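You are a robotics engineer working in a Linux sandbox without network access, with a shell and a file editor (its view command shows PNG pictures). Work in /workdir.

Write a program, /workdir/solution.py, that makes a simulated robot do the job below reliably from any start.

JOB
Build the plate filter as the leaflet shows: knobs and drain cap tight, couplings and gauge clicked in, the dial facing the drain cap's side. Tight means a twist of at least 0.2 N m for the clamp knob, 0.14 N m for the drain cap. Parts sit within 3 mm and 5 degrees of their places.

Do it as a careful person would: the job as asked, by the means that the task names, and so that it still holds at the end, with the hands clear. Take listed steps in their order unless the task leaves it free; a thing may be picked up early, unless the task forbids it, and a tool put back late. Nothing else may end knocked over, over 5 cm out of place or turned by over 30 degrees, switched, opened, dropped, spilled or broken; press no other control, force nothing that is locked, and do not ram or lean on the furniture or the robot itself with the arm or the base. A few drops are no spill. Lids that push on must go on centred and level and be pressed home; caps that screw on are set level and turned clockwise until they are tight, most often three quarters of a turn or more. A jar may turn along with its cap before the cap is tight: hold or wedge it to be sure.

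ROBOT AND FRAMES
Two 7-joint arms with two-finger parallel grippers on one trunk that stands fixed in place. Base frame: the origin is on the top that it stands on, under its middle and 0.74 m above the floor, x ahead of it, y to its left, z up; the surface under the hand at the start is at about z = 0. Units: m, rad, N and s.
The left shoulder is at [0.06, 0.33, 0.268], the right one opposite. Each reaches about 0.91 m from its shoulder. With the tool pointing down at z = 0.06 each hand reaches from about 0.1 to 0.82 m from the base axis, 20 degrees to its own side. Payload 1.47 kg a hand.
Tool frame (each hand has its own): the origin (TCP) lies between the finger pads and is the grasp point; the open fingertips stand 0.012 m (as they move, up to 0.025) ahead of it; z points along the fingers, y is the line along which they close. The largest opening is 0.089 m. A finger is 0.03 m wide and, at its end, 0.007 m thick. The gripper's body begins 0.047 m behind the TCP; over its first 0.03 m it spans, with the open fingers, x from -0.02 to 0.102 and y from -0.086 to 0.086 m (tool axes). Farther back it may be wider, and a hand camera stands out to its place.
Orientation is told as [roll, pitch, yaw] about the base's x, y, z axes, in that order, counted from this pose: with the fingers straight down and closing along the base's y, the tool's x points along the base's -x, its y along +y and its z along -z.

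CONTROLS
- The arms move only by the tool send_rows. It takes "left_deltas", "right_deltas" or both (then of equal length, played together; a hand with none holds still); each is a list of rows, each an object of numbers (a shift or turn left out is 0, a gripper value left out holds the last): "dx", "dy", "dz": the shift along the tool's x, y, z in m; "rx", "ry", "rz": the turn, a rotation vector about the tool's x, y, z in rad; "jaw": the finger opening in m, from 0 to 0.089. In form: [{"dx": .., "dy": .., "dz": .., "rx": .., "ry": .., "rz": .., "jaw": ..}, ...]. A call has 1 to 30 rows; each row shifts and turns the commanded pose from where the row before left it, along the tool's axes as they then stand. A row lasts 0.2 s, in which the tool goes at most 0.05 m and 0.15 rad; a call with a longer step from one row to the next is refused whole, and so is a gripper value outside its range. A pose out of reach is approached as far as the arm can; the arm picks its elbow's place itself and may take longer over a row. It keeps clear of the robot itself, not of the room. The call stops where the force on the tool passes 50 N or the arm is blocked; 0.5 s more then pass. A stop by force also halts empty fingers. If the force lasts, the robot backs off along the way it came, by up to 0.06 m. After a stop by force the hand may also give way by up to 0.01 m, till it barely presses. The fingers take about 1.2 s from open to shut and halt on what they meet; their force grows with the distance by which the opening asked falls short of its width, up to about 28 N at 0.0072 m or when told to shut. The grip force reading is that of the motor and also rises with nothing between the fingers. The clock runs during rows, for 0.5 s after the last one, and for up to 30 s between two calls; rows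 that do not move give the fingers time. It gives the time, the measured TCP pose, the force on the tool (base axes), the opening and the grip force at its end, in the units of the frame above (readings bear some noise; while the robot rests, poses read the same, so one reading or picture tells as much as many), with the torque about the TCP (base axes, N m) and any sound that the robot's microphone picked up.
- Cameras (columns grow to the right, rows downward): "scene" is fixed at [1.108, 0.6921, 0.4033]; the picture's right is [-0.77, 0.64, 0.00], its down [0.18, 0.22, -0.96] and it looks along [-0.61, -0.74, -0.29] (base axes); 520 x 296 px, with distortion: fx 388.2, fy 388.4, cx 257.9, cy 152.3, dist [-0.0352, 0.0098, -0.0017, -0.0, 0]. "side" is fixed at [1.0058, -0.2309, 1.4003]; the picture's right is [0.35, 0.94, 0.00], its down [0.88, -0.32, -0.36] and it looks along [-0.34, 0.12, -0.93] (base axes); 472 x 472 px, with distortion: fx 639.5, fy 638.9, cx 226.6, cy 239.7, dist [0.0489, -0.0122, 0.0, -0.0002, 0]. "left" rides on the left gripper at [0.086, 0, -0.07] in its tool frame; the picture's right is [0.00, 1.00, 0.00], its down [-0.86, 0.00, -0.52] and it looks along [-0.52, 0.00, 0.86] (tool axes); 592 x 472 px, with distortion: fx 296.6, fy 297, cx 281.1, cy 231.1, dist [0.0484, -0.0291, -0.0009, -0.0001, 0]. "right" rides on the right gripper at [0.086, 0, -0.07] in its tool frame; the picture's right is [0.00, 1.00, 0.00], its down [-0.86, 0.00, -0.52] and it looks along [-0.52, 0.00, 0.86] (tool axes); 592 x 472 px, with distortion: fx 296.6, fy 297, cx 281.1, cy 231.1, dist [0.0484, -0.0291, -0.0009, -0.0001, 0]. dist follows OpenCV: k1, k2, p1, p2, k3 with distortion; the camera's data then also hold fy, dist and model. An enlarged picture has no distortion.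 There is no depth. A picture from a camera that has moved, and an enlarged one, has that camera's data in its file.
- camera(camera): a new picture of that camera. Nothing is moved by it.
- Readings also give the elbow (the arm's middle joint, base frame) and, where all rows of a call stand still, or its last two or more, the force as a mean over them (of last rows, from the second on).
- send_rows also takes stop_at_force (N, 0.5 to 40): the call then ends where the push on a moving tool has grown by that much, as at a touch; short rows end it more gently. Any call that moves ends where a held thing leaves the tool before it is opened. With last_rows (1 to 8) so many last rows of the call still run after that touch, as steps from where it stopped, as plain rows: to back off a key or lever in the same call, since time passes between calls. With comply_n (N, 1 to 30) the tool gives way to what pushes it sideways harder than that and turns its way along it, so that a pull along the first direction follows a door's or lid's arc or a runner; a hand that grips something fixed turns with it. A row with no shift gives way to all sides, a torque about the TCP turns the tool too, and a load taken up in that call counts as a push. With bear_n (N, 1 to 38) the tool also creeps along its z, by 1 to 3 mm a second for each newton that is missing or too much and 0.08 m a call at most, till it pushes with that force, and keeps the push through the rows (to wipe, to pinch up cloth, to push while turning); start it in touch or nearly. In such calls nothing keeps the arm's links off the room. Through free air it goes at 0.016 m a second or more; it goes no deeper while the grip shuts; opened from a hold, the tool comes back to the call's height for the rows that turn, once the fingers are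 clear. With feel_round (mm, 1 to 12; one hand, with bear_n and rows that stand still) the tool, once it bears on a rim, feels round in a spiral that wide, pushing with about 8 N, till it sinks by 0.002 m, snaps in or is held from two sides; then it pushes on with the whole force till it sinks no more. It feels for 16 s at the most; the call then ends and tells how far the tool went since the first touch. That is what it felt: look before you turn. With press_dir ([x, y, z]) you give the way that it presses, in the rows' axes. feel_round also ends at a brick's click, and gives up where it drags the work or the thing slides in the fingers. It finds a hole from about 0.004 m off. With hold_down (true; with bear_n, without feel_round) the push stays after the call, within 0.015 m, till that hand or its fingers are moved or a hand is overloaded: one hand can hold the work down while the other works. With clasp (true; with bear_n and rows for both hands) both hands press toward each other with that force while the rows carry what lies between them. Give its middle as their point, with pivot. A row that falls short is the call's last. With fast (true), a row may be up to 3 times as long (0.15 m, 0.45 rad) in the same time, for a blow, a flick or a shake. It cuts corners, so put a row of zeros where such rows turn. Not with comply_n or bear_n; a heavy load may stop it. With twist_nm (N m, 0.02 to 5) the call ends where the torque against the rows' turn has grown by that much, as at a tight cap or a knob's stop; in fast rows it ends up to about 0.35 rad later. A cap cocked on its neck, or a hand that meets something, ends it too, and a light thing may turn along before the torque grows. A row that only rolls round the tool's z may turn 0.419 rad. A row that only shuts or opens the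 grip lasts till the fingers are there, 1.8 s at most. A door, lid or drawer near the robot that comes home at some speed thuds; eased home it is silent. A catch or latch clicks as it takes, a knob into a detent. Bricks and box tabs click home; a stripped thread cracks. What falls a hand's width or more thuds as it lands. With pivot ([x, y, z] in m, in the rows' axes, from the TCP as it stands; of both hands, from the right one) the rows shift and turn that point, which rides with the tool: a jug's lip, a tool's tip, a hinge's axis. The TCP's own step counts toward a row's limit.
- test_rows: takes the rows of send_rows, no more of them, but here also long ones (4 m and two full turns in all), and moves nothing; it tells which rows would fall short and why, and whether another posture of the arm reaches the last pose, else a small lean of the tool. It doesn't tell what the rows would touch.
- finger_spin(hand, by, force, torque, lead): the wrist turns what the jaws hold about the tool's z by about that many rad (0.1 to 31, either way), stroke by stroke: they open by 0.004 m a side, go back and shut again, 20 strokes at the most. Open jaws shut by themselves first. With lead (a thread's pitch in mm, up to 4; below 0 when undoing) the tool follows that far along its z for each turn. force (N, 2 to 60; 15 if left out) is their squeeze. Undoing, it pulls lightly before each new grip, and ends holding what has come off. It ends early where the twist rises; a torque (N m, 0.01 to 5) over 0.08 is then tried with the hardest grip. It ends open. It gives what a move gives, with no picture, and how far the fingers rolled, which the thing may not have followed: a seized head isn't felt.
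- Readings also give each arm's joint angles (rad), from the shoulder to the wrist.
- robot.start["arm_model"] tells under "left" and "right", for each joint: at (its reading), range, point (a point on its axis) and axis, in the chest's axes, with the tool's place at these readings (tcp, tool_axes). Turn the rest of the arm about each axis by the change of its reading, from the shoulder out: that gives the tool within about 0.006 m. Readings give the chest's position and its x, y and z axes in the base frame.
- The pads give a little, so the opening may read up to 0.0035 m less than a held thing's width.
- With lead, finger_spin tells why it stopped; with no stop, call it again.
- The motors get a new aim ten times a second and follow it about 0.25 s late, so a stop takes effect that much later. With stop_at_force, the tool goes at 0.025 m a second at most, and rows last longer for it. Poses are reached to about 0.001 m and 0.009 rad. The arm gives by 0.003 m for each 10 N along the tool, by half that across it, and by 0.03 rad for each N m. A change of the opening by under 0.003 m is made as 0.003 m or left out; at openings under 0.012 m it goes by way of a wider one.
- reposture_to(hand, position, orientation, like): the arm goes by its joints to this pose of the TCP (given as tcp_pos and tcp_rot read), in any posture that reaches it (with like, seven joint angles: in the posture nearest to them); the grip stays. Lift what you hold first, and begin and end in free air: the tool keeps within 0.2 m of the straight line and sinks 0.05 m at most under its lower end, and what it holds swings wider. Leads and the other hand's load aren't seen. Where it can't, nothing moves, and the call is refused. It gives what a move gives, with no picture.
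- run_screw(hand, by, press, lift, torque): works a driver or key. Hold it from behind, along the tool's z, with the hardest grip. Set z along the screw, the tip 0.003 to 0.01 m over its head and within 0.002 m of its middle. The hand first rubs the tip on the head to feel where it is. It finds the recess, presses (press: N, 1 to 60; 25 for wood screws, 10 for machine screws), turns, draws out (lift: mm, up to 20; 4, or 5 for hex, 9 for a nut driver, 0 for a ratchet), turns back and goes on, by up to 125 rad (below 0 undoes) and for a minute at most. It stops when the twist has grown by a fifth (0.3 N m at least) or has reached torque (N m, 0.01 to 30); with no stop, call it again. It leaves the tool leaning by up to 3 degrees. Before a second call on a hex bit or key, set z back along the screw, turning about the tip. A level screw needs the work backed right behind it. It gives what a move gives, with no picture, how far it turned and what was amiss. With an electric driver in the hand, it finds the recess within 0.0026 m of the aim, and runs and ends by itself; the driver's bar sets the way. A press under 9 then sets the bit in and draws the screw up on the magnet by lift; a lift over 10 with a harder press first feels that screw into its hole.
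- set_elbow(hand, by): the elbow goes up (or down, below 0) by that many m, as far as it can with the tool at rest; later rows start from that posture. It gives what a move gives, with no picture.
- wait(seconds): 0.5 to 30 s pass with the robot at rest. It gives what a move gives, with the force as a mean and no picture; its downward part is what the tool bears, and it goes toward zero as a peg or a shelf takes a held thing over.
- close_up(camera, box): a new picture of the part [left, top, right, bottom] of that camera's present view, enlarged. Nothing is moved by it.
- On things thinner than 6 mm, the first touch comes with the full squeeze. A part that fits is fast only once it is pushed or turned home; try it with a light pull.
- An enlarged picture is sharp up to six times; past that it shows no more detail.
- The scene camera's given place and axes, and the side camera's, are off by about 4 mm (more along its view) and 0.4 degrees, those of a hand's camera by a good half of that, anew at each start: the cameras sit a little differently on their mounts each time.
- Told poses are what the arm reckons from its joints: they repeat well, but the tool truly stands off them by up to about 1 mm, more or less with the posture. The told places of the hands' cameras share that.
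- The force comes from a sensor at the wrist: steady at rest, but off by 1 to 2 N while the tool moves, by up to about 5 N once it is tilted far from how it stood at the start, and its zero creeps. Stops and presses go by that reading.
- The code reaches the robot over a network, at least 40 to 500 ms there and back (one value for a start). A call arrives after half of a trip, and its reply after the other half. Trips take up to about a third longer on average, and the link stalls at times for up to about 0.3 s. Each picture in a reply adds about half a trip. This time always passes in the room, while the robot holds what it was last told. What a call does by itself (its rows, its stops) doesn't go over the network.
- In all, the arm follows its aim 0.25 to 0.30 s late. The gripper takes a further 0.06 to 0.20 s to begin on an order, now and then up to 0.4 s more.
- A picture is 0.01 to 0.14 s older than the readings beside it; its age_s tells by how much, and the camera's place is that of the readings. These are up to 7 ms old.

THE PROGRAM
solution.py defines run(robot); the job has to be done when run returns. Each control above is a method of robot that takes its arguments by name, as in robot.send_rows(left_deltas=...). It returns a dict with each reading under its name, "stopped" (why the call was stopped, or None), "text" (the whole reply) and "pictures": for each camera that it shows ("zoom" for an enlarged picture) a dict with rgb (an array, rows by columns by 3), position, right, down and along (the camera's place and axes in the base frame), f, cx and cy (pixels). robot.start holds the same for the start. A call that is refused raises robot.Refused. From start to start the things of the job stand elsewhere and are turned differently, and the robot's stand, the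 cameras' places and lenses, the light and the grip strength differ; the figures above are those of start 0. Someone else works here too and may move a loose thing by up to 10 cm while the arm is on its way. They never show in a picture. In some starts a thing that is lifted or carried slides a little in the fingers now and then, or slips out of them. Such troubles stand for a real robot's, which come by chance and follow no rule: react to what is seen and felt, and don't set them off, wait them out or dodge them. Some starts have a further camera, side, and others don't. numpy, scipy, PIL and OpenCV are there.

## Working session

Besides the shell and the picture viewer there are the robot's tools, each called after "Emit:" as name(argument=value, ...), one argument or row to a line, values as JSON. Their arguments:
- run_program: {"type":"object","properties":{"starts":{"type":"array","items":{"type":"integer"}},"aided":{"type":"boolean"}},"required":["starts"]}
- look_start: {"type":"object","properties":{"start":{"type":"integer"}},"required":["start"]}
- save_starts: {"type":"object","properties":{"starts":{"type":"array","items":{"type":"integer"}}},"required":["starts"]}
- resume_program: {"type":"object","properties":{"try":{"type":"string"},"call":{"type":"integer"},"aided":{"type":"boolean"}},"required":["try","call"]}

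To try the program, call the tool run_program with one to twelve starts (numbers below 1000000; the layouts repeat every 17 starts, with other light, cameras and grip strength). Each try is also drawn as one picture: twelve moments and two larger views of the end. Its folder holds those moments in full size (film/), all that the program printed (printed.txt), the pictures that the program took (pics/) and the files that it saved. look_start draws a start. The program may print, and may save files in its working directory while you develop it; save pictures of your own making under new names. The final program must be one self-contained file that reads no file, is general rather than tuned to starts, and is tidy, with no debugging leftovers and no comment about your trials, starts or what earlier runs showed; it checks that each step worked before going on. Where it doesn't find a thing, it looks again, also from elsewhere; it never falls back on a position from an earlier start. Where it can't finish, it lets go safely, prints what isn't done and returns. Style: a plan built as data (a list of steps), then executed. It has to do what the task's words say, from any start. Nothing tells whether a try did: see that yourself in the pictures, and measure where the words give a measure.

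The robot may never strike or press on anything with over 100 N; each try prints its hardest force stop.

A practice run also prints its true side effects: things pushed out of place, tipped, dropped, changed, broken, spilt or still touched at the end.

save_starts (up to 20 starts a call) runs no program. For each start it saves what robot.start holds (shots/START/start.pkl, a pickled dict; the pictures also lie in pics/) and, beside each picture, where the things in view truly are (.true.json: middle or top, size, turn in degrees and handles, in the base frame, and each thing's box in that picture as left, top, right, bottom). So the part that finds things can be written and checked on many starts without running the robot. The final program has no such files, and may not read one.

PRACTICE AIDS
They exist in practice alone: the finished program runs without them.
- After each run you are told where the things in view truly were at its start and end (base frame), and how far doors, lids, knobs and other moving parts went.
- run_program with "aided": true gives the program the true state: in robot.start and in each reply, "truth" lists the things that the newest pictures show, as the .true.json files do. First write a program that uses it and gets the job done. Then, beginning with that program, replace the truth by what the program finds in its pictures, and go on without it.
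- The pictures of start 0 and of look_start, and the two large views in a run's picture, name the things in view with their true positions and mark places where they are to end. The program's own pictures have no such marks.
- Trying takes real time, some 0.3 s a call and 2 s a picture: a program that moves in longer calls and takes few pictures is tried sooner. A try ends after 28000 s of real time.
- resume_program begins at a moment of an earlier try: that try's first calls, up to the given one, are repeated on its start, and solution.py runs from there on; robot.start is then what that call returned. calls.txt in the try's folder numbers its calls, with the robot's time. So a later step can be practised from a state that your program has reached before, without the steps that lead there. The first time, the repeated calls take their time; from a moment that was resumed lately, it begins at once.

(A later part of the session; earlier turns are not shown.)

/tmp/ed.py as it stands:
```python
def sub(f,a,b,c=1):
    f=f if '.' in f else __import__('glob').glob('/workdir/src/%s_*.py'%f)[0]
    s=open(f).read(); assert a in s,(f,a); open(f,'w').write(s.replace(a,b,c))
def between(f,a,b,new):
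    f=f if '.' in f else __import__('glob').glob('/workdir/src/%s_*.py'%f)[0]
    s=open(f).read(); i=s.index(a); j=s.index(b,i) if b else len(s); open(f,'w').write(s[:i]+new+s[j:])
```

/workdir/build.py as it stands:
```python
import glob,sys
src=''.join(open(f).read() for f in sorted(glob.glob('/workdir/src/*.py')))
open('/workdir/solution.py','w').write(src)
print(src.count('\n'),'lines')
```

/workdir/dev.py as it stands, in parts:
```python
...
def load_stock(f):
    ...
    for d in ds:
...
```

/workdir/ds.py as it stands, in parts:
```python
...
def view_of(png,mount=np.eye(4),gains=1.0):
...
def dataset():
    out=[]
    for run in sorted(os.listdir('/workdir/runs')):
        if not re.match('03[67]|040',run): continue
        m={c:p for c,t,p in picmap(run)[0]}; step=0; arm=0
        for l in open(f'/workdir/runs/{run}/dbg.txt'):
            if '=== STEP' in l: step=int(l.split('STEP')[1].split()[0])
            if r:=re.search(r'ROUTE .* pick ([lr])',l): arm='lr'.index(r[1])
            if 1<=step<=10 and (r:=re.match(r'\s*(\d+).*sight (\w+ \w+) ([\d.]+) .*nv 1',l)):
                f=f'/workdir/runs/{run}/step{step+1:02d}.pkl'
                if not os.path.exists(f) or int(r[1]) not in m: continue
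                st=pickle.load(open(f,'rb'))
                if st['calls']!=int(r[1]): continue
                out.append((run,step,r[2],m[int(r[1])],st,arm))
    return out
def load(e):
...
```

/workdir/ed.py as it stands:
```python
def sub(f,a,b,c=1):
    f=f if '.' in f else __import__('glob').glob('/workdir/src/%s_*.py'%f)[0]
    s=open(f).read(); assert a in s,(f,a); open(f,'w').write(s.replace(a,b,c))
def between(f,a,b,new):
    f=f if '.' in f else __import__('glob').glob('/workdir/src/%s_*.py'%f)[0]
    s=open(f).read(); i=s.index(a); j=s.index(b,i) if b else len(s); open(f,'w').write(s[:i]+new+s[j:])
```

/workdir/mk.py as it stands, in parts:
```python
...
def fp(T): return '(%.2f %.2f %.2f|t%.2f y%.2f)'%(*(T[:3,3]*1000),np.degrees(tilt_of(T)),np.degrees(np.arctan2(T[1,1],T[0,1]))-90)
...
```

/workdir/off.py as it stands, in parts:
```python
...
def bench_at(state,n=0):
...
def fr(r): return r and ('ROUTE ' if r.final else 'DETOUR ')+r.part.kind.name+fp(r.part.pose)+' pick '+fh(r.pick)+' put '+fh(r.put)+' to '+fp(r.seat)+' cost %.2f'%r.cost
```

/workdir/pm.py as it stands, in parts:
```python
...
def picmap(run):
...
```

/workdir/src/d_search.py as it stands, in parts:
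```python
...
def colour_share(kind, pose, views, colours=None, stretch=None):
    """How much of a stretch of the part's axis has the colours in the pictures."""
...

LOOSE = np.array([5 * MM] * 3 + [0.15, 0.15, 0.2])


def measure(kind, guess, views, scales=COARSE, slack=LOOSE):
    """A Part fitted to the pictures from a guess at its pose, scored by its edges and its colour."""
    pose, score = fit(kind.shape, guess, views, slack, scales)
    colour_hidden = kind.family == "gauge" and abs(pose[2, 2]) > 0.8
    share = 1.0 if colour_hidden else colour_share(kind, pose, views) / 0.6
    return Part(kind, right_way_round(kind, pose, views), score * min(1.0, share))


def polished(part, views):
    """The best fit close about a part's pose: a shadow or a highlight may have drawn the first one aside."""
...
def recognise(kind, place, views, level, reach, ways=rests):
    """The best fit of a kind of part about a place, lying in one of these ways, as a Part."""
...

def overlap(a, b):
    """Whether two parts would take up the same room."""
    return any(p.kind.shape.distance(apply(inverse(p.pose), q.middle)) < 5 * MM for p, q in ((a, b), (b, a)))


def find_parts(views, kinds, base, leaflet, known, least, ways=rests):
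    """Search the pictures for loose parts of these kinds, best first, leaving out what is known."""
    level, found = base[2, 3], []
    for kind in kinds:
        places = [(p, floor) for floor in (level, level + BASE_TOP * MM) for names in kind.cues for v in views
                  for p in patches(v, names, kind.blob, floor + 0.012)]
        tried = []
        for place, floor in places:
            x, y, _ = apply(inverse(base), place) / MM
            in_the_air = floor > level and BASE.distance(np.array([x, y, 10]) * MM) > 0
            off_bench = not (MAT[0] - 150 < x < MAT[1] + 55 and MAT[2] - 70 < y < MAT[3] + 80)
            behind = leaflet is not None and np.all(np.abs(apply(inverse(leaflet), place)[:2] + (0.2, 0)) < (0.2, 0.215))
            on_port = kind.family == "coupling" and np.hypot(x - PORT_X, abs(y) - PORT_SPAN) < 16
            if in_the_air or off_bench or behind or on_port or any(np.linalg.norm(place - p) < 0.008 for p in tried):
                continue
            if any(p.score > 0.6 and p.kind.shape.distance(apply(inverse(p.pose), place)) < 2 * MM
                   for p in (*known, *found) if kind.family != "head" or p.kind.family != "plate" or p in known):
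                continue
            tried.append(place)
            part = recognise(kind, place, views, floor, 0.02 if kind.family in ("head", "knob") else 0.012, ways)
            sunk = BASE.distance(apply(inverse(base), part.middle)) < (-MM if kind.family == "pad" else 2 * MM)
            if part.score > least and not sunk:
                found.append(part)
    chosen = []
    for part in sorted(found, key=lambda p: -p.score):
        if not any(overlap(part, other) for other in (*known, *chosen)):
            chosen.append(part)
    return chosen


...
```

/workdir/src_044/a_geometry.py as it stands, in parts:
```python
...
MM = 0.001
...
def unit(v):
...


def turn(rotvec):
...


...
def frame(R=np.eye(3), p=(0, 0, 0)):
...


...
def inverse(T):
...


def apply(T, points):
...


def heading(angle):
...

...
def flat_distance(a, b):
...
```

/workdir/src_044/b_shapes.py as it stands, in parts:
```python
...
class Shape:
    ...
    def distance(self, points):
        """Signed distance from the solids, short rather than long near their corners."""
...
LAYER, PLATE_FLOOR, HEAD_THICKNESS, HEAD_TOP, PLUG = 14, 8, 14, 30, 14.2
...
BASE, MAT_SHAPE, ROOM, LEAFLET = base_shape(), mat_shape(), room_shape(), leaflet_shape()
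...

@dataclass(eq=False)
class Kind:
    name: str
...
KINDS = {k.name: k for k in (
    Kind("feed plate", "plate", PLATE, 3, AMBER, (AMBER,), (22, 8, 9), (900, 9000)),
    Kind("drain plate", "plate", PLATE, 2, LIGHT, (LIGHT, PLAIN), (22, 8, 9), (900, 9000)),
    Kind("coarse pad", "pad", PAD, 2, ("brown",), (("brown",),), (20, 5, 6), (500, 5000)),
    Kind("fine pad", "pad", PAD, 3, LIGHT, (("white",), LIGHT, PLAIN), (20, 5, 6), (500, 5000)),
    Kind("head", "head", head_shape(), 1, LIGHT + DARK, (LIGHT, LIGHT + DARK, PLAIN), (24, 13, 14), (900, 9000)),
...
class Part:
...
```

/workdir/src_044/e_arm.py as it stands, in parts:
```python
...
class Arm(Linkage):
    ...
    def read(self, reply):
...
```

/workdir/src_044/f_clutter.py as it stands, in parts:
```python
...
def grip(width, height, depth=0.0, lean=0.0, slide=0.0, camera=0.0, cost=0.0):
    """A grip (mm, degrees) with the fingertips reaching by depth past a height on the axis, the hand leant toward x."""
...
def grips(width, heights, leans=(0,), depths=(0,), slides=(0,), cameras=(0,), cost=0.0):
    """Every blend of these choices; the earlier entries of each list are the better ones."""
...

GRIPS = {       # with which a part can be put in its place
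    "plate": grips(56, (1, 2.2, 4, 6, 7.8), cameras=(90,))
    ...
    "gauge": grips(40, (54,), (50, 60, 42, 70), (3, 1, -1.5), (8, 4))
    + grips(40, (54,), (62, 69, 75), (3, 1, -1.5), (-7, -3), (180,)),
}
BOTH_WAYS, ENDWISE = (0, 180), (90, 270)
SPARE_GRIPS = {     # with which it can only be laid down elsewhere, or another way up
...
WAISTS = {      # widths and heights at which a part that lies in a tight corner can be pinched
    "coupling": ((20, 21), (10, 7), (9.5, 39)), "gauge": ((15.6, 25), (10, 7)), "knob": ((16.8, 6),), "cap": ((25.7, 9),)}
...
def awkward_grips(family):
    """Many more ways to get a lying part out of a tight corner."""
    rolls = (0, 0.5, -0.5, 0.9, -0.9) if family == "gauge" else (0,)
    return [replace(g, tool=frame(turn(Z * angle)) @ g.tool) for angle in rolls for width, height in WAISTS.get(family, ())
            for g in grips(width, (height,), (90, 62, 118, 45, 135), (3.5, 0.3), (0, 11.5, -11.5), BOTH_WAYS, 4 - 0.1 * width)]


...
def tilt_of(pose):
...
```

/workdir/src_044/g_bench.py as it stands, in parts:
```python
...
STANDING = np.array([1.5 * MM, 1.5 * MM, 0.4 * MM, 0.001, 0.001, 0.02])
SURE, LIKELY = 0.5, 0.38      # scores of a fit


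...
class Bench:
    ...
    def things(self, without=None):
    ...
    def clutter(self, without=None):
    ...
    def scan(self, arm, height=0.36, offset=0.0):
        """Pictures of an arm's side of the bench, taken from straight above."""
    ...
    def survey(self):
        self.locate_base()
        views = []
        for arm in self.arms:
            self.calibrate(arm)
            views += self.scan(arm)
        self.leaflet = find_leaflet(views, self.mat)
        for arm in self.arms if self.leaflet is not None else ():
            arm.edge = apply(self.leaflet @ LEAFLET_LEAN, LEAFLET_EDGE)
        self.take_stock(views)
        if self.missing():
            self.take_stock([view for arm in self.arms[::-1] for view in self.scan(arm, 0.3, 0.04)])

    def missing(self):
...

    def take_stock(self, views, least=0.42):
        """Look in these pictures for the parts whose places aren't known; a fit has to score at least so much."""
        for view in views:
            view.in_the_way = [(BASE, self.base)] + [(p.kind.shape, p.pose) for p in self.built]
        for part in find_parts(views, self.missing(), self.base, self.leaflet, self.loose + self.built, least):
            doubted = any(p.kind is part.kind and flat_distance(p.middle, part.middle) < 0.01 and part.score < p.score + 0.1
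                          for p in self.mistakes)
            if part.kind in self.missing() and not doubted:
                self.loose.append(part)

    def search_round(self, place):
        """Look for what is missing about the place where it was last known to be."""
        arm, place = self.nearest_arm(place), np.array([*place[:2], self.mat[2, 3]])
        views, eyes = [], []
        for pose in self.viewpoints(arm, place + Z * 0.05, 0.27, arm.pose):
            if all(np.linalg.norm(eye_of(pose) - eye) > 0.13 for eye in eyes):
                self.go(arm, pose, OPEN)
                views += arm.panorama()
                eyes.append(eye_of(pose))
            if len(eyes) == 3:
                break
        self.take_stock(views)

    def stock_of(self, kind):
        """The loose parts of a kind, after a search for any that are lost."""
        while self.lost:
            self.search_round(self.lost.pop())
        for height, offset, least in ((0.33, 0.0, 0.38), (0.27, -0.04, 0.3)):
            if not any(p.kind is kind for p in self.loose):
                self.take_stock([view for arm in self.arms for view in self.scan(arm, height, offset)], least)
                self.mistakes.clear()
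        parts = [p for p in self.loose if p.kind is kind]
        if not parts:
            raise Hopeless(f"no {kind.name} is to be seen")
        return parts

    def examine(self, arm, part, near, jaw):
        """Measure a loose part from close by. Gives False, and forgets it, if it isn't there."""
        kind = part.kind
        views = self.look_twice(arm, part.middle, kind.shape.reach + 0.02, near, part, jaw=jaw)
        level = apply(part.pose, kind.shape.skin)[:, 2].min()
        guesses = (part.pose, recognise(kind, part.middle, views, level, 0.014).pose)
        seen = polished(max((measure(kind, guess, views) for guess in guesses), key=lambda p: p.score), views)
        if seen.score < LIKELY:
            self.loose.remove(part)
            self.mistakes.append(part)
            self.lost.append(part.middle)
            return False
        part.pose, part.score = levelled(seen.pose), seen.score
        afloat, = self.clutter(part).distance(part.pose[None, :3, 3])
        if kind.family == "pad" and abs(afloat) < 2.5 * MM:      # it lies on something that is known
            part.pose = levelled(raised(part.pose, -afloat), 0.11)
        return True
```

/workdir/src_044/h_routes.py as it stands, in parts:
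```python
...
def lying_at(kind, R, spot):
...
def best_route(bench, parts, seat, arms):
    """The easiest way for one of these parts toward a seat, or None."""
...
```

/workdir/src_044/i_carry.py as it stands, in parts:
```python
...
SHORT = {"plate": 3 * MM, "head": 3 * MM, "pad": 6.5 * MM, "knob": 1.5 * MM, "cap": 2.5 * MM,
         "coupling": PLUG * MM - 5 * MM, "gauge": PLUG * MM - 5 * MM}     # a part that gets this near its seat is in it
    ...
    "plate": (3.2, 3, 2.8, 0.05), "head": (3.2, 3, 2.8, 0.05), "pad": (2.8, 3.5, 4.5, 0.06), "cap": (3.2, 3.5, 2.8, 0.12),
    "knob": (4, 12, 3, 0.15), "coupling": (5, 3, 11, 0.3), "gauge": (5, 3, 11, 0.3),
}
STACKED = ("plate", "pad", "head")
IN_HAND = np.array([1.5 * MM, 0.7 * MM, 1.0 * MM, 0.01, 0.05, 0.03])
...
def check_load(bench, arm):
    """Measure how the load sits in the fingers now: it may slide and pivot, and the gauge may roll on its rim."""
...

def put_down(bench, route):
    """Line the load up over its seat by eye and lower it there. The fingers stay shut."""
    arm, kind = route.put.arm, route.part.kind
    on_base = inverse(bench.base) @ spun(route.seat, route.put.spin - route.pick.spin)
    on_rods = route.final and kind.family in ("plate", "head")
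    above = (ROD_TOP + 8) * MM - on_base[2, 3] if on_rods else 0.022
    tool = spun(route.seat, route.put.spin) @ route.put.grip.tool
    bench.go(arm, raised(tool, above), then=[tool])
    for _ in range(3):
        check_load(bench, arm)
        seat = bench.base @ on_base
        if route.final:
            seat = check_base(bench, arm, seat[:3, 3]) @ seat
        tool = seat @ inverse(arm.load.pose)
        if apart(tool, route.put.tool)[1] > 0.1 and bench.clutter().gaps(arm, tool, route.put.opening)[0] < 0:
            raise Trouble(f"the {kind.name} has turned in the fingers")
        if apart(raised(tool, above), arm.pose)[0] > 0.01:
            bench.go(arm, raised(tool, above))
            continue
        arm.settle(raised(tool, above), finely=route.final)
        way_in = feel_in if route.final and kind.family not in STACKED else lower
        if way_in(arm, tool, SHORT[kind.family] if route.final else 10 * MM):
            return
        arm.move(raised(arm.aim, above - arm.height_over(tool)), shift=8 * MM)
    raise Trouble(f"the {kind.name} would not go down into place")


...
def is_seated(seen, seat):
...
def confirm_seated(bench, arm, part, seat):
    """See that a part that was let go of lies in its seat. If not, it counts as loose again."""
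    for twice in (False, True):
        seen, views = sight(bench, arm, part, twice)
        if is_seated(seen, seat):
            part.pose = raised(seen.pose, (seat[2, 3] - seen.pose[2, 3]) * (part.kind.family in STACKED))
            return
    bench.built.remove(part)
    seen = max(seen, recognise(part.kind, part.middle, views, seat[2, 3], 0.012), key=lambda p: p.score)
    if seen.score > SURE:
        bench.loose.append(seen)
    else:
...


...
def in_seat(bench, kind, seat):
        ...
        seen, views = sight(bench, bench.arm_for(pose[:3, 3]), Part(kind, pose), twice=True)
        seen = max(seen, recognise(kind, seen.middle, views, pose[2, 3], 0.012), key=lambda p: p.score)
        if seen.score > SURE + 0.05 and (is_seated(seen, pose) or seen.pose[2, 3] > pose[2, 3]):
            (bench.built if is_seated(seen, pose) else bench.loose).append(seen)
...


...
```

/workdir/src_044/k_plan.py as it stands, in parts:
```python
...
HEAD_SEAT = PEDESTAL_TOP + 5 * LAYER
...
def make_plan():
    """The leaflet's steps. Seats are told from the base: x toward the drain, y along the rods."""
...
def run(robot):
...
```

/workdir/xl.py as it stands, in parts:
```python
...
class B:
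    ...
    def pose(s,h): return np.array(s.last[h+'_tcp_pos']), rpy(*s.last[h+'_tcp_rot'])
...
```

View /workdir/v/b.png

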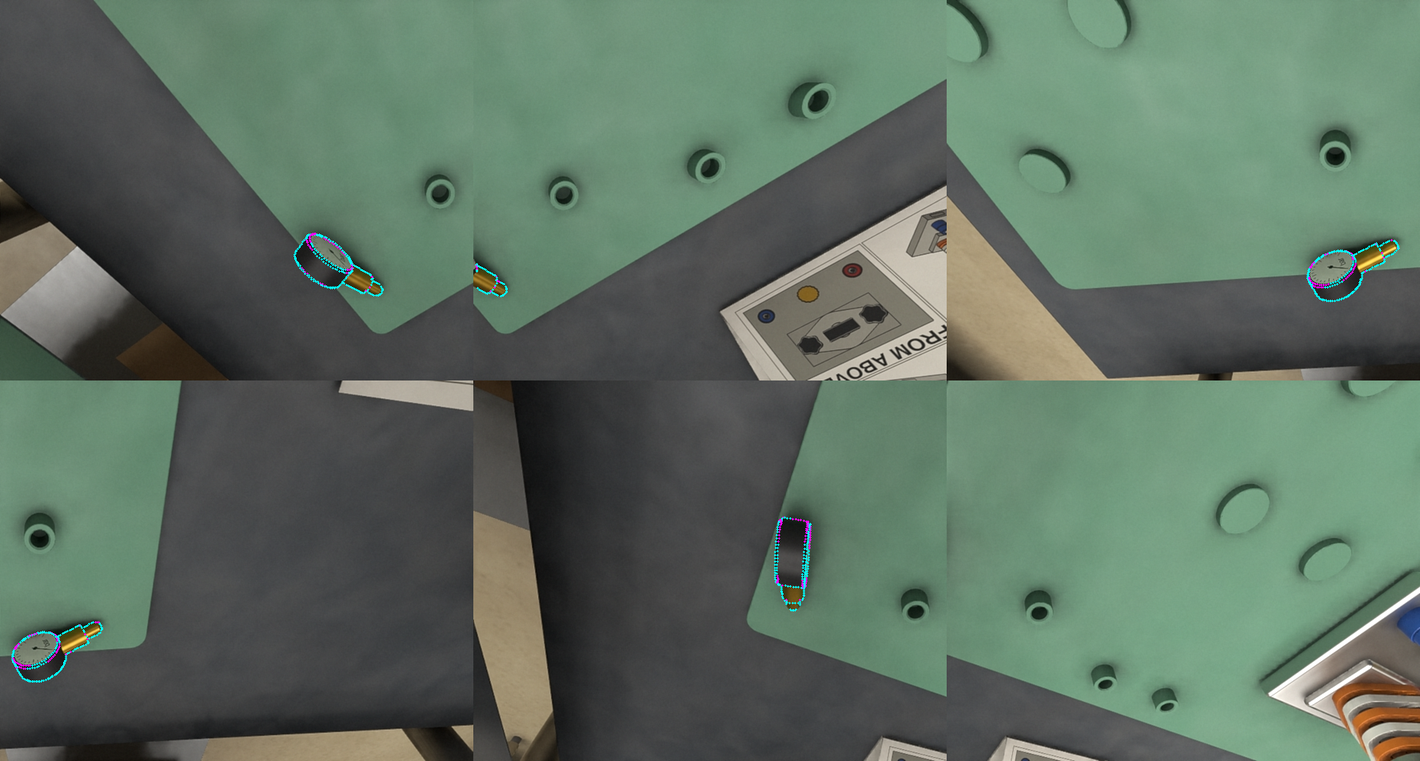

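```bash
cd /workdir; grep -h "sight gauge" runs/03[67]*/dbg.txt runs/040*/dbg.txt | sed -E 's/.*sight gauge ([0-9.]+) \(\S+ \S+ (\S+)\|t(\S+) .*/\1 \2 \3/' | awk '$1>0.38{if($3>m)m=$3; if($2>z)z=$2; n++} END{print n,m,z}'; python - <<'E'
from ed import *
sub('g','''SURE, LIKELY = 0.5, 0.38      # scores of a fit
''','')
sub('d','''LOOSE = np.array([5 * MM] * 3 + [0.15, 0.15, 0.2])
''','''LOOSE = np.array([5 * MM] * 3 + [0.15, 0.15, 0.2])
SURE, LIKELY = 0.5, 0.38      # scores of a fit
''')
sub('d','''def overlap(a, b):''','''def refitted(seen, place, views, level):
    """The best of a fit and of others with the part at rest on a level there; if none is good, with it propped up any way."""
    kind = seen.kind
    seen = max(seen, measure(kind, recognise(kind, place, views, level, 0.014).pose, views), key=lambda p: p.score)
    seen = polished(seen, views)
    if seen.score < SURE + 0.08:
        propped = measure(kind, recognise(kind, place, views, level, 0.014, tumbles).pose, views)
        if propped.score > max(seen.score + 0.08, SURE):
            return propped
    return seen


def overlap(a, b):''')
sub('g','''        guesses = (part.pose, recognise(kind, part.middle, views, level, 0.014).pose)
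        seen = polished(max((measure(kind, guess, views) for guess in guesses), key=lambda p: p.score), views)
''','''        seen = refitted(measure(kind, part.pose, views), part.middle, views, level)
''')
between('g','    def take_stock(','    def search_round(','''    def take_stock(self, views, least=0.42, ways=rests):
        """Look in these pictures for the parts whose places aren't known; a fit has to score at least so much."""
        for view in views:
            view.in_the_way = [(BASE, self.base)] + [(p.kind.shape, p.pose) for p in self.built]
        for part in find_parts(views, self.missing(), self.base, self.leaflet, self.loose + self.built, least, ways):
            doubted = any(p.kind is part.kind and flat_distance(p.middle, part.middle) < 0.01 and part.score < p.score + 0.1
                          for p in self.mistakes)
            if part.kind in self.missing() and not doubted:
                self.loose.append(part)

    def find_strays(self, views, least=0.42):
        """Look for the missing parts, which may have fallen: first for clear fits of any way up, then for faint ones."""
        for bar, ways in ((SURE, rests), (SURE, tumbles), (least, rests), (least + 0.04, tumbles)):
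            self.take_stock(views, bar, ways)

''')
sub('g','''                break
        self.take_stock(views)
''','''                break
        self.find_strays(views)
''')
sub('g','self.take_stock([view for arm in self.arms for view in self.scan(arm, height, offset)], least)','self.find_strays([view for arm in self.arms for view in self.scan(arm, height, offset)], least)')
sub('i','''    seen = max(seen, recognise(part.kind, part.middle, views, seat[2, 3], 0.012), key=lambda p: p.score)
''','''    seen = refitted(seen, part.middle, views, seat[2, 3])
''')
sub('i','''        seen = max(seen, recognise(kind, seen.middle, views, pose[2, 3], 0.012), key=lambda p: p.score)
''','''        seen = refitted(seen, seen.middle, views, pose[2, 3])
''')
sub('i','"coupling": (5, 3, 11, 0.3), "gauge": (5, 3, 11, 0.3)','"coupling": (5, 3, 11, 0.17), "gauge": (5, 3, 11, 0.17)')
sub('i','''def put_down(bench, route):''','''def has_sunk(bench, arm, seat):
    """Whether a plug is down in its socket as far as the hand went: it may have given way in the fingers instead."""
    family = arm.load.kind.family
    if family not in PLUGGED:
        return True
    check_load(bench, arm)
    return (arm.pose @ arm.load.pose)[2, 3] < seat[2, 3] + SHORT[family]


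def put_down(bench, route):''')
sub('i','STACKED = ("plate", "pad", "head")','STACKED, PLUGGED = ("plate", "pad", "head"), ("coupling", "gauge")')
sub('i','''        if way_in(arm, tool, SHORT[kind.family] if route.final else 10 * MM):
''','''        if way_in(arm, tool, SHORT[kind.family] if route.final else 10 * MM) and (not route.final or has_sunk(bench, arm, seat)):
''')
sub('f','''GRIPS = {       # with''','''def rolled(choices, angle):
    """The same grips, taken from further round the part's axis."""
    return [replace(g, tool=frame(turn(Z * angle)) @ g.tool) for g in choices]


GRIPS = {       # with''')
sub('f','''    + grips(40, (54,), (62, 69, 75), (3, 1, -1.5), (-7, -3), (180,)),
''','''    + grips(40, (54,), (62, 69, 75), (3, 1, -1.5), (-7, -3), (180,))
    + rolled(grips(18.2, (54,), (45, 55, 35, 65), (9, 4), cameras=(0, 180), cost=1.2), np.pi / 2),
''')
sub('f','''    return [replace(g, tool=frame(turn(Z * angle)) @ g.tool) for angle in rolls for width, height in WAISTS.get(family, ())
            for g in grips(width, (height,), (90, 62, 118, 45, 135), (3.5, 0.3), (0, 11.5, -11.5), BOTH_WAYS, 4 - 0.1 * width)]
''','''    pinches = [g for width, height in WAISTS.get(family, ())
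               for g in grips(width, (height,), (90, 62, 118, 45, 135), (3.5, 0.3), (0, 11.5, -11.5), BOTH_WAYS, 4 - 0.1 * width)]
    return [g for angle in rolls for g in rolled(pinches, angle)]
''')
E
cat off.py
```

```text
320 3.7 126.0
exec(open('/workdir/dev.py').read())
np.set_printoptions(precision=3,suppress=True,linewidth=200)
class FakeRobot:
    def __init__(s,n): s.start=pickle.load(open(f'/workdir/shots/{n}/start.pkl','rb'))
def bench_at(state,n=0):
    st=pickle.load(open('/workdir/runs/'+state,'rb')); b=Bench(FakeRobot(n))
    b.base,b.mat,b.leaflet=st['base'],st['mat'],st['leaflet']
    b.loose,b.built=([Part(KINDS[n],p,s) for n,p,s in st[key]] for key in('loose','built'))
    for a,d in zip(b.arms,st['arms']): vars(a).update(d); a.pose=a.aim=a.parking; a.roll_bias=0
    for a in b.arms: a.edge=apply(b.leaflet@LEAFLET_LEAN,LEAFLET_EDGE)
    return b
def fp(T): return '(%.1f %.1f %.1f|t%.1f y%.1f)'%(*(T[:3,3]*1000),np.degrees(tilt_of(T)),np.degrees(np.arctan2(T[1,1],T[0,1]))-90)
def ft(T):
    yaw,lean=yaw_and_lean(T[:3,:3]); return '(%.1f %.1f %.1f|y%.2f l%.2f,%.2f)'%(*(T[:3,3]*1000),yaw,*lean[:2])
def fh(h): return '%s%s c%.2f g%.2f r%.1f o%.0f'%(h.arm.side[0],ft(h.tool),h.cost,h.grip.cost,h.arm.roll_at(h.tool),h.opening*1000)
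def fr(r): return r and ('ROUTE ' if r.final else 'DETOUR ')+r.part.kind.name+fp(r.part.pose)+' pick '+fh(r.pick)+' put '+fh(r.put)+' to '+fp(r.seat)+' cost %.2f'%r.cost
```

```bash
cd /workdir; python build.py; diff -r src_044 src | grep -c '^[<>]'; cat > t15.py <<'E'
__name__='x'
exec(open('/workdir/mk.py').read())
exec(open('/workdir/off.py').read().split('\n',1)[1])
def state(n,without,upto):
    base,leaflet,arms,parts=pickle.load(open('s%d.pkl'%n,'rb'))
    built=[]
    for s in make_plan()[1:upto]:
        if s.action in(fit_part,start_knob):
            z={'knob':HEAD_SEAT+HEAD_THICKNESS}.get(s.part); T=s.seat.copy()
            if z: T[2,3]=z*MM
            built.append((s.part,base@T,0.8))
    loose=[p for p in parts if p[0] in without]
    st=dict(calls=0,base=base,mat=base,leaflet=leaflet,loose=loose,built=built,arms=arms)
    os.makedirs('runs/made',exist_ok=True); pickle.dump(st,open('runs/made/%d.pkl'%n,'wb'))
state(1021,[],21); state(1023,['gauge'],19)
b=bench_at('made/1021.pkl',0); m=picmap('044_start1021')[0]; a=b.arms[0]
V=[view_of(p,a.mount_error,a.gains) for c,t,p in m if 1200<=c<=1216]
t=time.time(); b.find_strays(V); print([(p.kind.name,p.score,fp(p.pose)) for p in b.loose],time.time()-t)
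t=time.time(); r=best_route(b,b.loose,b.base@make_plan()[21].seat,b.arms); print(fr(r),r.pick.grip.width,time.time()-t)
b=bench_at('made/1023.pkl',0); a=b.arms[0]; R='/workdir/runs/044_start1023/pics/%d_zoom.png'
V=[view_of(R%n,a.mount_error,a.gains) for n in(1099,1104)]
for v in V: v.in_the_way=b.things()
kind=KINDS['blue coupling']; seat=b.base@make_plan()[19].seat
seen=measure(kind,seat,V); seen=refitted(seen,seen.middle,V,seat[2,3]); print(seen.score,fp(seen.pose),is_seated(seen,seat))
b.loose.append(seen); t=time.time(); r=best_route(b,[seen],seat,b.arms); print(fr(r),time.time()-t)
E
python t15.py
```

```text
2312 lines
83
[('gauge', 0.634547423493175, '(409.0 360.4 12.7|t73.1 y-72.0)')] 6.332559108734131
ROUTE gauge(409.0 360.4 12.7|t73.1 y-72.0) pick l(466.1 376.5 42.8|y0.28 l-0.13,0.47) c0.20 g1.40 r-0.2 o33 put l(493.5 -39.9 193.0|y1.05 l0.68,-0.39) c1.37 g1.40 r-2.1 o25 to (499.3 -29.9 123.5|t0.0 y0.0) cost 2.98 0.0182 0.14156150817871094
0.7256852419502797 (566.6 81.5 41.7|t14.8 y-155.1) False
ROUTE blue coupling(566.6 81.5 41.7|t14.8 y-155.1) pick l(566.7 93.5 80.2|y-2.18 l-0.67,0.25) c0.33 g0.15 r2.3 o35 put l(563.9 98.6 72.3|y-1.40 l-0.89,-0.16) c0.35 g0.15 r2.1 o27 to (567.0 80.9 30.3|t0.0 y-0.1) cost 0.83 0.5298917293548584
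```

```bash
cd /workdir; cat > t16.py <<'E'
__name__='x'
exec(open('/workdir/mk.py').read())
from multiprocessing import Pool
def fp(T): return '(%.0f %.0f %.0f|t%.0f)'%(*(T[:3,3]*1000),np.degrees(tilt_of(T)))
def job(run):
    out=[]
    f=sorted(glob.glob(f'runs/{run}/stock*.pkl'))[0]; V,base,lf=load_stock(f)
    st=pickle.load(open(f'runs/{run}/step01.pkl','rb')); known=[Part(KINDS[n],p,s) for n,p,s in st['loose']]
    if len(known)<17: return run,'few'
    for k in KINDS.values():
        t=time.process_time(); F=[find_parts(V,[k],base,lf,known,0.3,w) for w in(rests,tumbles)]
        if F[0] or F[1]: out.append('%s %s | %s %.0fs'%(k.name,*(' '.join('%.2f%s'%(p.score,fp(p.pose)) for p in f[:2]) for f in F),time.process_time()-t))
    return run,'\n   '.join(out)
with Pool(2) as p:
    for r in p.imap(job,['037_start29','037_start31','037_start18','036_start4','040_start105','040_start116']): print(*r,flush=True)
E
OMP_NUM_THREADS=1 timeout 570 python t16.py
```

```text
Traceback (most recent call last):
  File "/workdir/t16.py", line 15, in <module>
    for r in p.imap(job,['037_start29','037_start31','037_start18','036_start4','040_start105','040_start116']): print(*r,flush=True)
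             ~~~~~~^^^^^^^^^^^^^^^^^^^^^^^^^^^^^^^^^^^^^^^^^^^^^^^^^^^^^^^^^^^^^^^^^^^^^^^^^^^^^^^^^^^^^^^^^^^^
_pickle.PicklingError: Can't pickle <function job at 0x7f4f7eb93a60>: import of module 'x' failed
```

```bash
cd /workdir; sed -i "s/^from multiprocessing import Pool/from multiprocessing import Pool; __name__='__main__'/" t16.py; OMP_NUM_THREADS=1 timeout 570 python t16.py
```

```text
037_start29 fine pad  | 0.63(295 100 34|t56) 0.60(681 140 19|t62) 5s
   head  | 0.33(285 116 29|t16) 80s
   knob 0.35(289 -277 18|t81) 0.35(659 153 13|t65) | 0.52(313 96 -12|t57) 0.51(303 169 -7|t55) 75s
037_start31 fine pad  | 0.62(675 -75 31|t58) 0.44(719 199 34|t61) 5s
   knob 0.43(342 -75 10|t62) 0.43(342 -171 10|t62) | 0.46(701 183 6|t61) 0.42(327 -103 44|t119) 106s
037_start18 fine pad 0.33(323 -512 6|t7) | 0.71(313 31 32|t58) 0.53(683 -15 21|t63) 4s
   knob 0.38(284 -136 45|t178) 0.37(294 -421 19|t79) | 0.52(319 -3 -3|t57) 0.49(268 60 32|t128) 80s
036_start4 fine pad  | 0.53(675 -76 35|t60) 0.34(310 -410 18|t32) 5s
   knob 0.39(326 -463 14|t65) 0.35(293 -474 19|t81) | 0.45(312 -66 25|t120) 0.43(310 -158 27|t121) 76s
```

```bash
cd /workdir; python - <<'E'
from ed import *
sub('i','STACKED, PLUGGED = ("plate", "pad", "head"), ("coupling", "gauge")\n','')
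sub('b','''@dataclass(eq=False)
class Part:''','''STACKED, PLUGGED = ("plate", "pad", "head"), ("coupling", "gauge")


@dataclass(eq=False)
class Part:''')
sub('b',''')}


STACKED''',''')}
STACKED''')
sub('d','''    share = 1.0 if colour_hidden else colour_share(kind, pose, views) / 0.6
''','''    share = 1.0 if colour_hidden else colour_share(kind, pose, views) / 0.6
    if kind.family in STACKED:      # seen edge on, a flat part would fit any straight edge
        share = min(share, 2.2 * max(abs(unit(view.eye - pose[:3, 3]) @ pose[:3, 2]) for view in views))
''')
between('g','    def find_strays(','    def search_round(','''    def find_strays(self, views, least=0.42):
        """The same for parts that may have fallen, and so may lie any way up."""
        self.take_stock(views, least)
        self.take_stock(views, least + 0.12, tumbles)

''')
E
sed -i "s/for k in KINDS.values():/for k in(KINDS['fine pad'],KINDS['drain plate'],KINDS['coarse pad'],KINDS['gauge']):/; s/\['037_start29'.*\]): print/[r for r in sorted(os.listdir('runs')) if r[:3] in('037','040')]): print/" t16.py; OMP_NUM_THREADS=1 timeout 570 python t16.py; sed -n '/^)}/,/^class Part/p' src/b_shapes.py
```

```text
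037_start18 fine pad 0.33(323 -512 6|t7) | 0.50(323 -509 24|t47) 0.32(309 -360 16|t36) 4s
037_start19 fine pad  | 0.51(271 -460 23|t45) 0.38(508 -50 43|t61) 4s
037_start20 fine pad  | 0.47(322 -459 24|t47) 0.31(309 -3 24|t31) 6s
037_start23 fine pad  | 0.35(315 -421 15|t48) 0.31(322 -561 25|t45) 4s
037_start24 fine pad  | 0.33(678 -77 24|t47) 0.32(310 -411 20|t31) 6s
037_start26 fine pad  | 0.32(308 -412 14|t32) 5s
037_start27 fine pad 0.32(269 -454 7|t5) | 0.40(276 -452 19|t33) 0.36(315 -421 16|t48) 5s
037_start28 fine pad  | 0.35(683 -75 14|t46) 0.31(308 -412 16|t33) 6s
037_start29 fine pad  | 0.48(321 -360 24|t48) 0.37(505 153 44|t8) 5s
037_start30 fine pad  | 0.34(293 67 32|t44) 0.33(309 -420 14|t51) 6s
037_start31 fine pad  | 0.33(314 -420 17|t48) 0.32(331 -150 16|t30) 4s
037_start33 few
040_start102 fine pad  | 0.34(315 -420 18|t48) 0.34(280 -453 24|t45) 6s
040_start104 fine pad 0.37(250 87 16|t10) 0.31(269 -464 7|t2) | 0.51(270 -460 24|t47) 0.35(253 88 21|t11) 5s
040_start105 fine pad  | 0.50(321 -459 24|t47) 0.30(517 49 41|t57) 6s
040_start106 fine pad  | 0.33(308 -421 12|t50) 0.32(555 -153 57|t61) 5s
040_start107 fine pad 0.37(268 -453 8|t19) | 0.41(278 -454 26|t65) 0.35(320 -561 21|t48) 6s
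040_start110 fine pad  | 0.51(320 -459 27|t53) 0.33(506 54 40|t25) 6s
040_start112 fine pad  | 0.33(315 -421 15|t48) 0.32(321 -561 23|t46) 5s
040_start114 fine pad  | 0.38(506 158 35|t37) 0.33(315 -221 17|t48) 8s
040_start115 fine pad  | 0.33(556 -154 60|t60) 0.33(310 -410 19|t35) 6s
040_start116 fine pad  | 0.34(555 -155 57|t61) 0.33(331 -150 15|t29) 4s
040_start117 fine pad  | 0.53(320 -459 23|t47) 0.38(278 -352 27|t65) 6s
040_start118 fine pad  | 0.46(320 -461 25|t46) 0.36(501 84 66|t65) 7s
)}
STACKED, PLUGGED = ("plate", "pad", "head"), ("coupling", "gauge")


@dataclass(eq=False)
class Part:
```

```bash
cd /workdir; python - <<'E'
from ed import *
sub('d','''            if in_the_air or off_bench or behind or on_port or any(np.linalg.norm(place - p) < 0.008 for p in tried):
''','''            in_clutter = ROOM.distance(np.array([x, y, 10]) * MM) < -5 * MM
            if in_the_air or off_bench or behind or on_port or in_clutter or any(np.linalg.norm(place - p) < 0.008 for p in tried):
''')
E
cat > t17.py <<'E'
__name__='x'
exec(open('/workdir/mk.py').read())
from multiprocessing import Pool; __name__='__main__'
def fp(T): return '(%.1f %.1f %.1f|t%.0f)'%(*(T[:3,3]*1000),np.degrees(tilt_of(T)))
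def job(run):
    out=[]; m=picmap(run)[0]; step=0; arm=0; L=open(f'runs/{run}/dbg.txt').read().split('\n')
    for i,l in enumerate(L):
        if '=== STEP' in l: step=int(l.split('STEP')[1].split()[0])
        if r:=re.search(r'(?:ROUTE|DETOUR) .* pick ([lr])',l): arm='lr'.index(r[1])
        if (r:=re.match(r'\s*(\d+).*polished (\D+) ([\d.]+) \((\S+) (\S+) (\S+)\|t(\S+)',l)) and float(r[3])<0.6:
            st=pickle.load(open(f'runs/{run}/step{step:02d}.pkl','rb')); a=st['arms'][arm]; kind=KINDS[r[2]]
            V=[view_of(p,a['mount_error'],a['gains']) for c,t,p in m if c<=int(r[1])][-2:]
            at_=np.array([float(r[k]) for k in(4,5,6)])*MM
            loose=[Part(KINDS[n],p,s) for n,p,s in st['loose']]; part=min((p for p in loose if p.kind is kind),key=lambda p:np.linalg.norm(p.pose[:3,3]-at_),default=None)
            if part is None or np.linalg.norm(part.pose[:3,3]-at_)>0.015: continue
            for v in V: v.in_the_way=[(BASE,st['base'])]+[(p.kind.shape,p.pose) for p in loose if p is not part]
            t=time.process_time(); level=apply(part.pose,kind.shape.skin)[:,2].min()
            s=refitted(measure(kind,part.pose,V),part.middle,V,level)
            d=np.linalg.norm(s.pose[:3,3]-at_)/MM
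            out.append('%s %s>%.2f d%.1f t%s>%.0f %.0fs'%(kind.name,r[3],s.score,d,r[7],np.degrees(tilt_of(s.pose)),time.process_time()-t))
    return run,'; '.join(out)
with Pool(2) as p:
    for r in p.imap(job,[r for r in sorted(os.listdir('runs')) if r[:3] in('037','040')]): print(*r,flush=True)
E
OMP_NUM_THREADS=1 timeout 570 python t17.py
```

```text
037_start18 red coupling 0.57>0.57 d0.0 t89.7>90 2s
037_start19 blue coupling 0.00>0.00 d5.4 t90.1>91 2s
037_start20 red coupling 0.59>0.59 d0.0 t89.9>90 1s
037_start23 feed plate 0.56>0.56 d0.0 t0.4>0 4s
037_start24 
037_start26 knob 0.58>0.58 d0.0 t1.5>1 0s; red coupling 0.52>0.52 d0.1 t91.2>91 2s
037_start27 
037_start28 blue coupling 0.58>0.58 d0.1 t89.5>89 1s
037_start29 gauge 0.00>0.00 d0.6 t86.8>86 6s
037_start30 
037_start31 
037_start33 coarse pad 0.54>0.54 d0.0 t4.6>5 1s; coarse pad 0.53>0.53 d0.1 t2.9>3 1s; knob 0.55>0.55 d0.1 t0.8>1 3s; knob 0.51>0.51 d0.1 t1.0>1 3s; red coupling 0.50>0.50 d0.1 t89.3>89 2s; blue coupling 0.00>0.00 d1.6 t93.9>92 2s
040_start102 
040_start104 drain cap 0.00>0.00 d3.0 t1.6>5 1s
040_start105 
040_start106 blue coupling 0.00>0.00 d3.9 t82.4>86 2s
040_start107 
040_start110 
040_start112 
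040_start114 
040_start115 knob 0.00>0.00 d0.5 t1.4>3 2s
040_start116 
040_start117 
040_start118 
```

```bash
cd /workdir; cat > t18.py <<'E'
__name__='x'
exec(open('/workdir/mk.py').read())
from multiprocessing import Pool; __name__='__main__'
def fp(T): return '(%.1f %.1f %.1f|t%.0f)'%(*(T[:3,3]*1000),np.degrees(tilt_of(T)))
plan=make_plan()
def job(run):
    out=[]; m=picmap(run)[0]; step=0; L=open(f'runs/{run}/dbg.txt').read().split('\n'); done=set()
    for i,l in enumerate(L):
        if '=== STEP' in l: step=int(l.split('STEP')[1].split()[0])
        if (r:=re.match(r'\s*(\d+).*sight (\D+) ([\d.]+) .*nv 2',l)) and r[1] not in done:
            done.add(r[1]); st=pickle.load(open(f'runs/{run}/step{step:02d}.pkl','rb')); kind=KINDS[r[2]]; seat=st['base']@plan[step].seat.reshape(-1,4,4)[0]; res=[]
            for a in st['arms']:
                V=[view_of(p,a['mount_error'],a['gains']) for c,t,p in m if c<=int(r[1])][-2:]
                for v in V: v.in_the_way=[(BASE,st['base'])]+[(KINDS[n].shape,p) for n,p,s in st['built']]
                s0=measure(kind,seat,V); s=refitted(s0,s0.middle,V,seat[2,3]); w=measure(kind,recognise(kind,s0.middle,V,seat[2,3],0.014,tumbles).pose,V)
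                res.append((s.score,w.score,fp(inverse(seat)@s.pose)))
            out.append('%d %s %s> %.2f wide %.2f %s'%(step,kind.name,r[3],*max(res)))
    if run[-1] in '047':
        st=pickle.load(open(f'runs/{run}/step01.pkl','rb')); a=st['arms'][0]
        V=[view_of(p,a['mount_error'],a['gains']) for c,t,p in m[4:7:2]]
        for v in V: v.in_the_way=[(BASE,st['base'])]
        for k in(1,12,15,17,19):
            kind=KINDS[plan[k].part]; seat=st['base']@plan[k].seat
            out.append('E %s %.2f'%(kind.name[:4],measure(kind,recognise(kind,apply(seat,kind.shape.middle),V,seat[2,3],0.014,tumbles).pose,V).score))
    return run,'; '.join(out)
with Pool(2) as p:
    for r in p.imap(job,[r for r in sorted(os.listdir('runs')) if r[:3] in('036','037','040')]):
        if r[1]: print(*r,flush=True)
E
OMP_NUM_THREADS=1 timeout 570 python t18.py
```

```text
036_start0 E feed 0.00; E knob 0.13; E drai 0.00; E red  0.29; E blue 0.32
036_start10 4 coarse pad 0.75> 0.72 wide 0.59 (-0.5 -0.4 -0.9|t2); E feed 0.00; E knob 0.13; E drai 0.00; E red  0.00; E blue 0.00
036_start13 4 coarse pad 0.00> 0.00 wide 0.00 (-1.6 0.8 -1.2|t7); 8 fine pad 0.58> 0.59 wide 0.00 (0.2 0.2 -2.0|t4)
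036_start14 2 coarse pad 0.84> 0.89 wide 0.61 (0.5 0.1 -0.1|t0); 21 gauge 0.61> 0.61 wide 0.61 (2.7 1.2 2.0|t0); E feed 0.00; E knob 0.07; E drai 0.00; E red  0.29; E blue 0.00
036_start15 2 coarse pad 0.82> 0.82 wide 0.82 (-0.8 -0.5 1.5|t0); 4 coarse pad 0.84> 0.84 wide 0.67 (0.3 0.1 1.5|t1)
036_start16 4 coarse pad 0.71> 0.74 wide 0.74 (0.5 0.6 -0.2|t2); 21 gauge 0.14> 0.18 wide 0.25 (5.0 -8.8 1.8|t14)
036_start4 8 fine pad 0.85> 0.86 wide 0.84 (-0.6 -0.6 -0.5|t0); E feed 0.00; E knob 0.00; E drai 0.00; E red  0.27; E blue 0.00
036_start5 19 blue coupling 0.19> 0.25 wide 0.28 (9.1 3.6 4.6|t9)
036_start7 4 coarse pad 0.80> 0.80 wide 0.80 (1.0 -0.7 0.8|t1); E feed 0.00; E knob 0.09; E drai 0.00; E red  0.30; E blue 0.25
037_start18 2 coarse pad 0.76> 0.78 wide 0.78 (0.6 -1.6 0.7|t0)
037_start19 2 coarse pad 0.78> 0.78 wide 0.78 (-0.2 -1.7 2.3|t1); 4 coarse pad 0.79> 0.81 wide 0.81 (0.1 -0.6 1.4|t1); 6 fine pad 0.78> 0.65 wide 0.65 (-0.0 -1.1 0.8|t2); 8 fine pad 0.79> 0.79 wide 0.75 (-0.7 -1.1 1.4|t0); 10 fine pad 0.90> 0.90 wide 0.90 (0.2 -0.6 1.7|t0); 16 drain cap 0.79> 0.00 wide 0.00 (0.3 0.7 -1.0|t1)
037_start20 E feed 0.00; E knob 0.06; E drai 0.00; E red  0.00; E blue 0.28
037_start23 2 coarse pad 0.82> 0.82 wide 0.65 (0.2 -0.8 0.8|t1)
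037_start24 E feed 0.00; E knob 0.08; E drai 0.00; E red  0.00; E blue 0.29
037_start27 E feed 0.00; E knob 0.10; E drai 0.00; E red  0.32; E blue 0.00
037_start29 2 coarse pad 0.81> 0.81 wide 0.68 (-0.3 0.8 0.8|t0); 4 coarse pad 0.81> 0.81 wide 0.81 (-0.3 0.4 1.0|t1); 16 drain cap 0.79> 0.00 wide 0.00 (-1.4 -0.8 2.2|t6)
037_start30 17 red coupling 0.18> 0.27 wide 0.37 (7.6 -6.5 13.2|t90); 17 red coupling 0.25> 0.28 wide 0.30 (-0.1 -0.1 -0.8|t1); E feed 0.00; E knob 0.12; E drai 0.00; E red  0.00; E blue 0.28
037_start31 4 coarse pad 0.73> 0.67 wide 0.62 (1.7 -1.8 0.6|t1); 6 fine pad 0.60> 0.76 wide 0.76 (2.0 -1.1 0.1|t1); 8 fine pad 0.75> 0.75 wide 0.75 (2.3 -2.0 0.6|t0); 10 fine pad 0.81> 0.86 wide 0.74 (1.8 -1.6 -0.0|t1)
037_start33 4 coarse pad 0.51> 0.56 wide 0.55 (-1.5 -0.0 2.4|t5); 11 head 0.15> 0.19 wide 0.19 (4.4 -2.6 -7.7|t11); 21 gauge 0.12> 0.19 wide 0.25 (0.3 -8.2 -2.4|t16)
040_start102 19 blue coupling 0.16> 0.21 wide 0.00 (1.1 -4.4 4.3|t10)
040_start104 E feed 0.00; E knob 0.13; E drai 0.00; E red  0.00; E blue 0.29
040_start107 E feed 0.00; E knob 0.09; E drai 0.00; E red  0.00; E blue 0.26
040_start110 11 head 0.17> 0.20 wide 0.18 (-2.5 -0.9 1.3|t8); E feed 0.00; E knob 0.09; E drai 0.00; E red  0.00; E blue 0.28
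040_start112 4 coarse pad 0.36> 0.80 wide 0.80 (-5.9 -9.7 2.9|t7)
040_start114 1 feed plate 0.00> 0.00 wide 0.00 (-0.3 2.0 -5.5|t4); 1 feed plate 0.00> 0.00 wide 0.00 (0.2 3.4 -5.2|t7); 9 feed plate 0.00> 0.00 wide 0.00 (0.1 1.7 -16.0|t1); E feed 0.00; E knob 0.08; E drai 0.00; E red  0.29; E blue 0.26
040_start116 4 coarse pad 0.79> 0.79 wide 0.77 (0.6 0.1 0.9|t1)
040_start117 E feed 0.00; E knob 0.06; E drai 0.00; E red  0.33; E blue 0.00
```

```bash
cd /workdir; cat > t19.py <<'E'
exec(open('/workdir/off.py').read())
from multiprocessing import Pool
import collections
def job(a):
    state,n,name,seed=a
    b=bench_at(state,n); rng=np.random.default_rng(seed); kind=KINDS[name]
    b.loose=[p for p in b.loose if p.kind is not kind]; cl=b.clutter()
    for _ in range(3000):
        if name=='gauge': R=turn(Z*rng.uniform(0,7))@turn(Y*np.radians(73))@turn(Z*np.pi/2)
        elif 'coupling' in name: R=turn(heading(rng.uniform(0,7))*rng.uniform(0.15,0.4))
        else: R=turn(heading(rng.uniform(0,7))*rng.uniform(0.25,0.7))@turn(Z*rng.uniform(0,7))
        spot=apply(b.base,np.array([rng.uniform(-120,190),rng.uniform(-100 if name=='gauge' else -300,400),0])*MM)
        pose=lying_at(kind,R,spot)
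        if 'coupling' in name: pose=frame(R,(b.base@[s for s in make_plan() if s.part==name][0].seat)[:3,3]+Z*0.0115); break
        S=apply(pose,kind.shape.skin); d=cl.distance(S); hi=S[:,2]>0.013
        if d.min()>0 and (name=='gauge' or d[hi].min()<0.001): break
    else: return None
    part=Part(kind,pose,0.7); b.loose.append(part); t=time.process_time()
    r=best_route(b,[part],b.base@[s for s in make_plan() if s.part==name][0].seat.reshape(-1,4,4)[0],b.arms)
    return name,fp(inverse(b.base)@pose),r and (r.final,round(r.pick.grip.width*1000,1)),round(time.process_time()-t,1)
if __name__=='__main__':
    jobs=[(f'037_start{s}/step{k:02d}.pkl',s,name,seed+100*s) for name,k in(('gauge',21),('blue coupling',19),('red coupling',17),('fine pad',6),('feed plate',5),('head',11)) for s in(26,19) for seed in range(10)]
    with Pool(2) as p: out=[r for r in p.map(job,jobs,1) if r]
    for key in dict.fromkeys(r[0] for r in out):
        rs=[r for r in out if r[0]==key]; print(key,'ok',sum(bool(r[2]) for r in rs),'/',len(rs),'cpu max',max(r[3] for r in rs),collections.Counter(r[2] for r in rs if r[2]))
        print('   none:',[r[1] for r in rs if not r[2]][:8])
E
OMP_NUM_THREADS=1 timeout 570 python t19.py
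```

```text
gauge ok 19 / 20 cpu max 8.1 Counter({(True, 18.2): 19})
   none: ['(-29.3 359.5 4.7|t73.0 y-54.3)']
blue coupling ok 20 / 20 cpu max 1.3 Counter({(True, 20.0): 20})
   none: []
red coupling ok 20 / 20 cpu max 1.2 Counter({(True, 20.0): 20})
   none: []
fine pad ok 18 / 20 cpu max 1.4 Counter({(True, 46.0): 18})
   none: ['(1.1 -105.7 13.0|t34.8 y-102.5)', '(108.8 46.1 9.5|t24.8 y76.6)']
feed plate ok 17 / 20 cpu max 2.7 Counter({(True, 56.0): 15, (False, 56.0): 2})
   none: ['(115.7 -70.0 16.2|t32.3 y23.2)', '(-24.3 113.1 11.4|t23.1 y-266.1)', '(-87.2 -128.8 18.5|t30.9 y61.9)']
head ok 17 / 20 cpu max 1.5 Counter({(True, 56.0): 17})
   none: ['(117.6 -68.2 16.2|t32.3 y23.2)', '(-24.7 115.0 11.4|t23.1 y-266.1)', '(-100.2 108.0 26.5|t39.7 y-66.3)']
```

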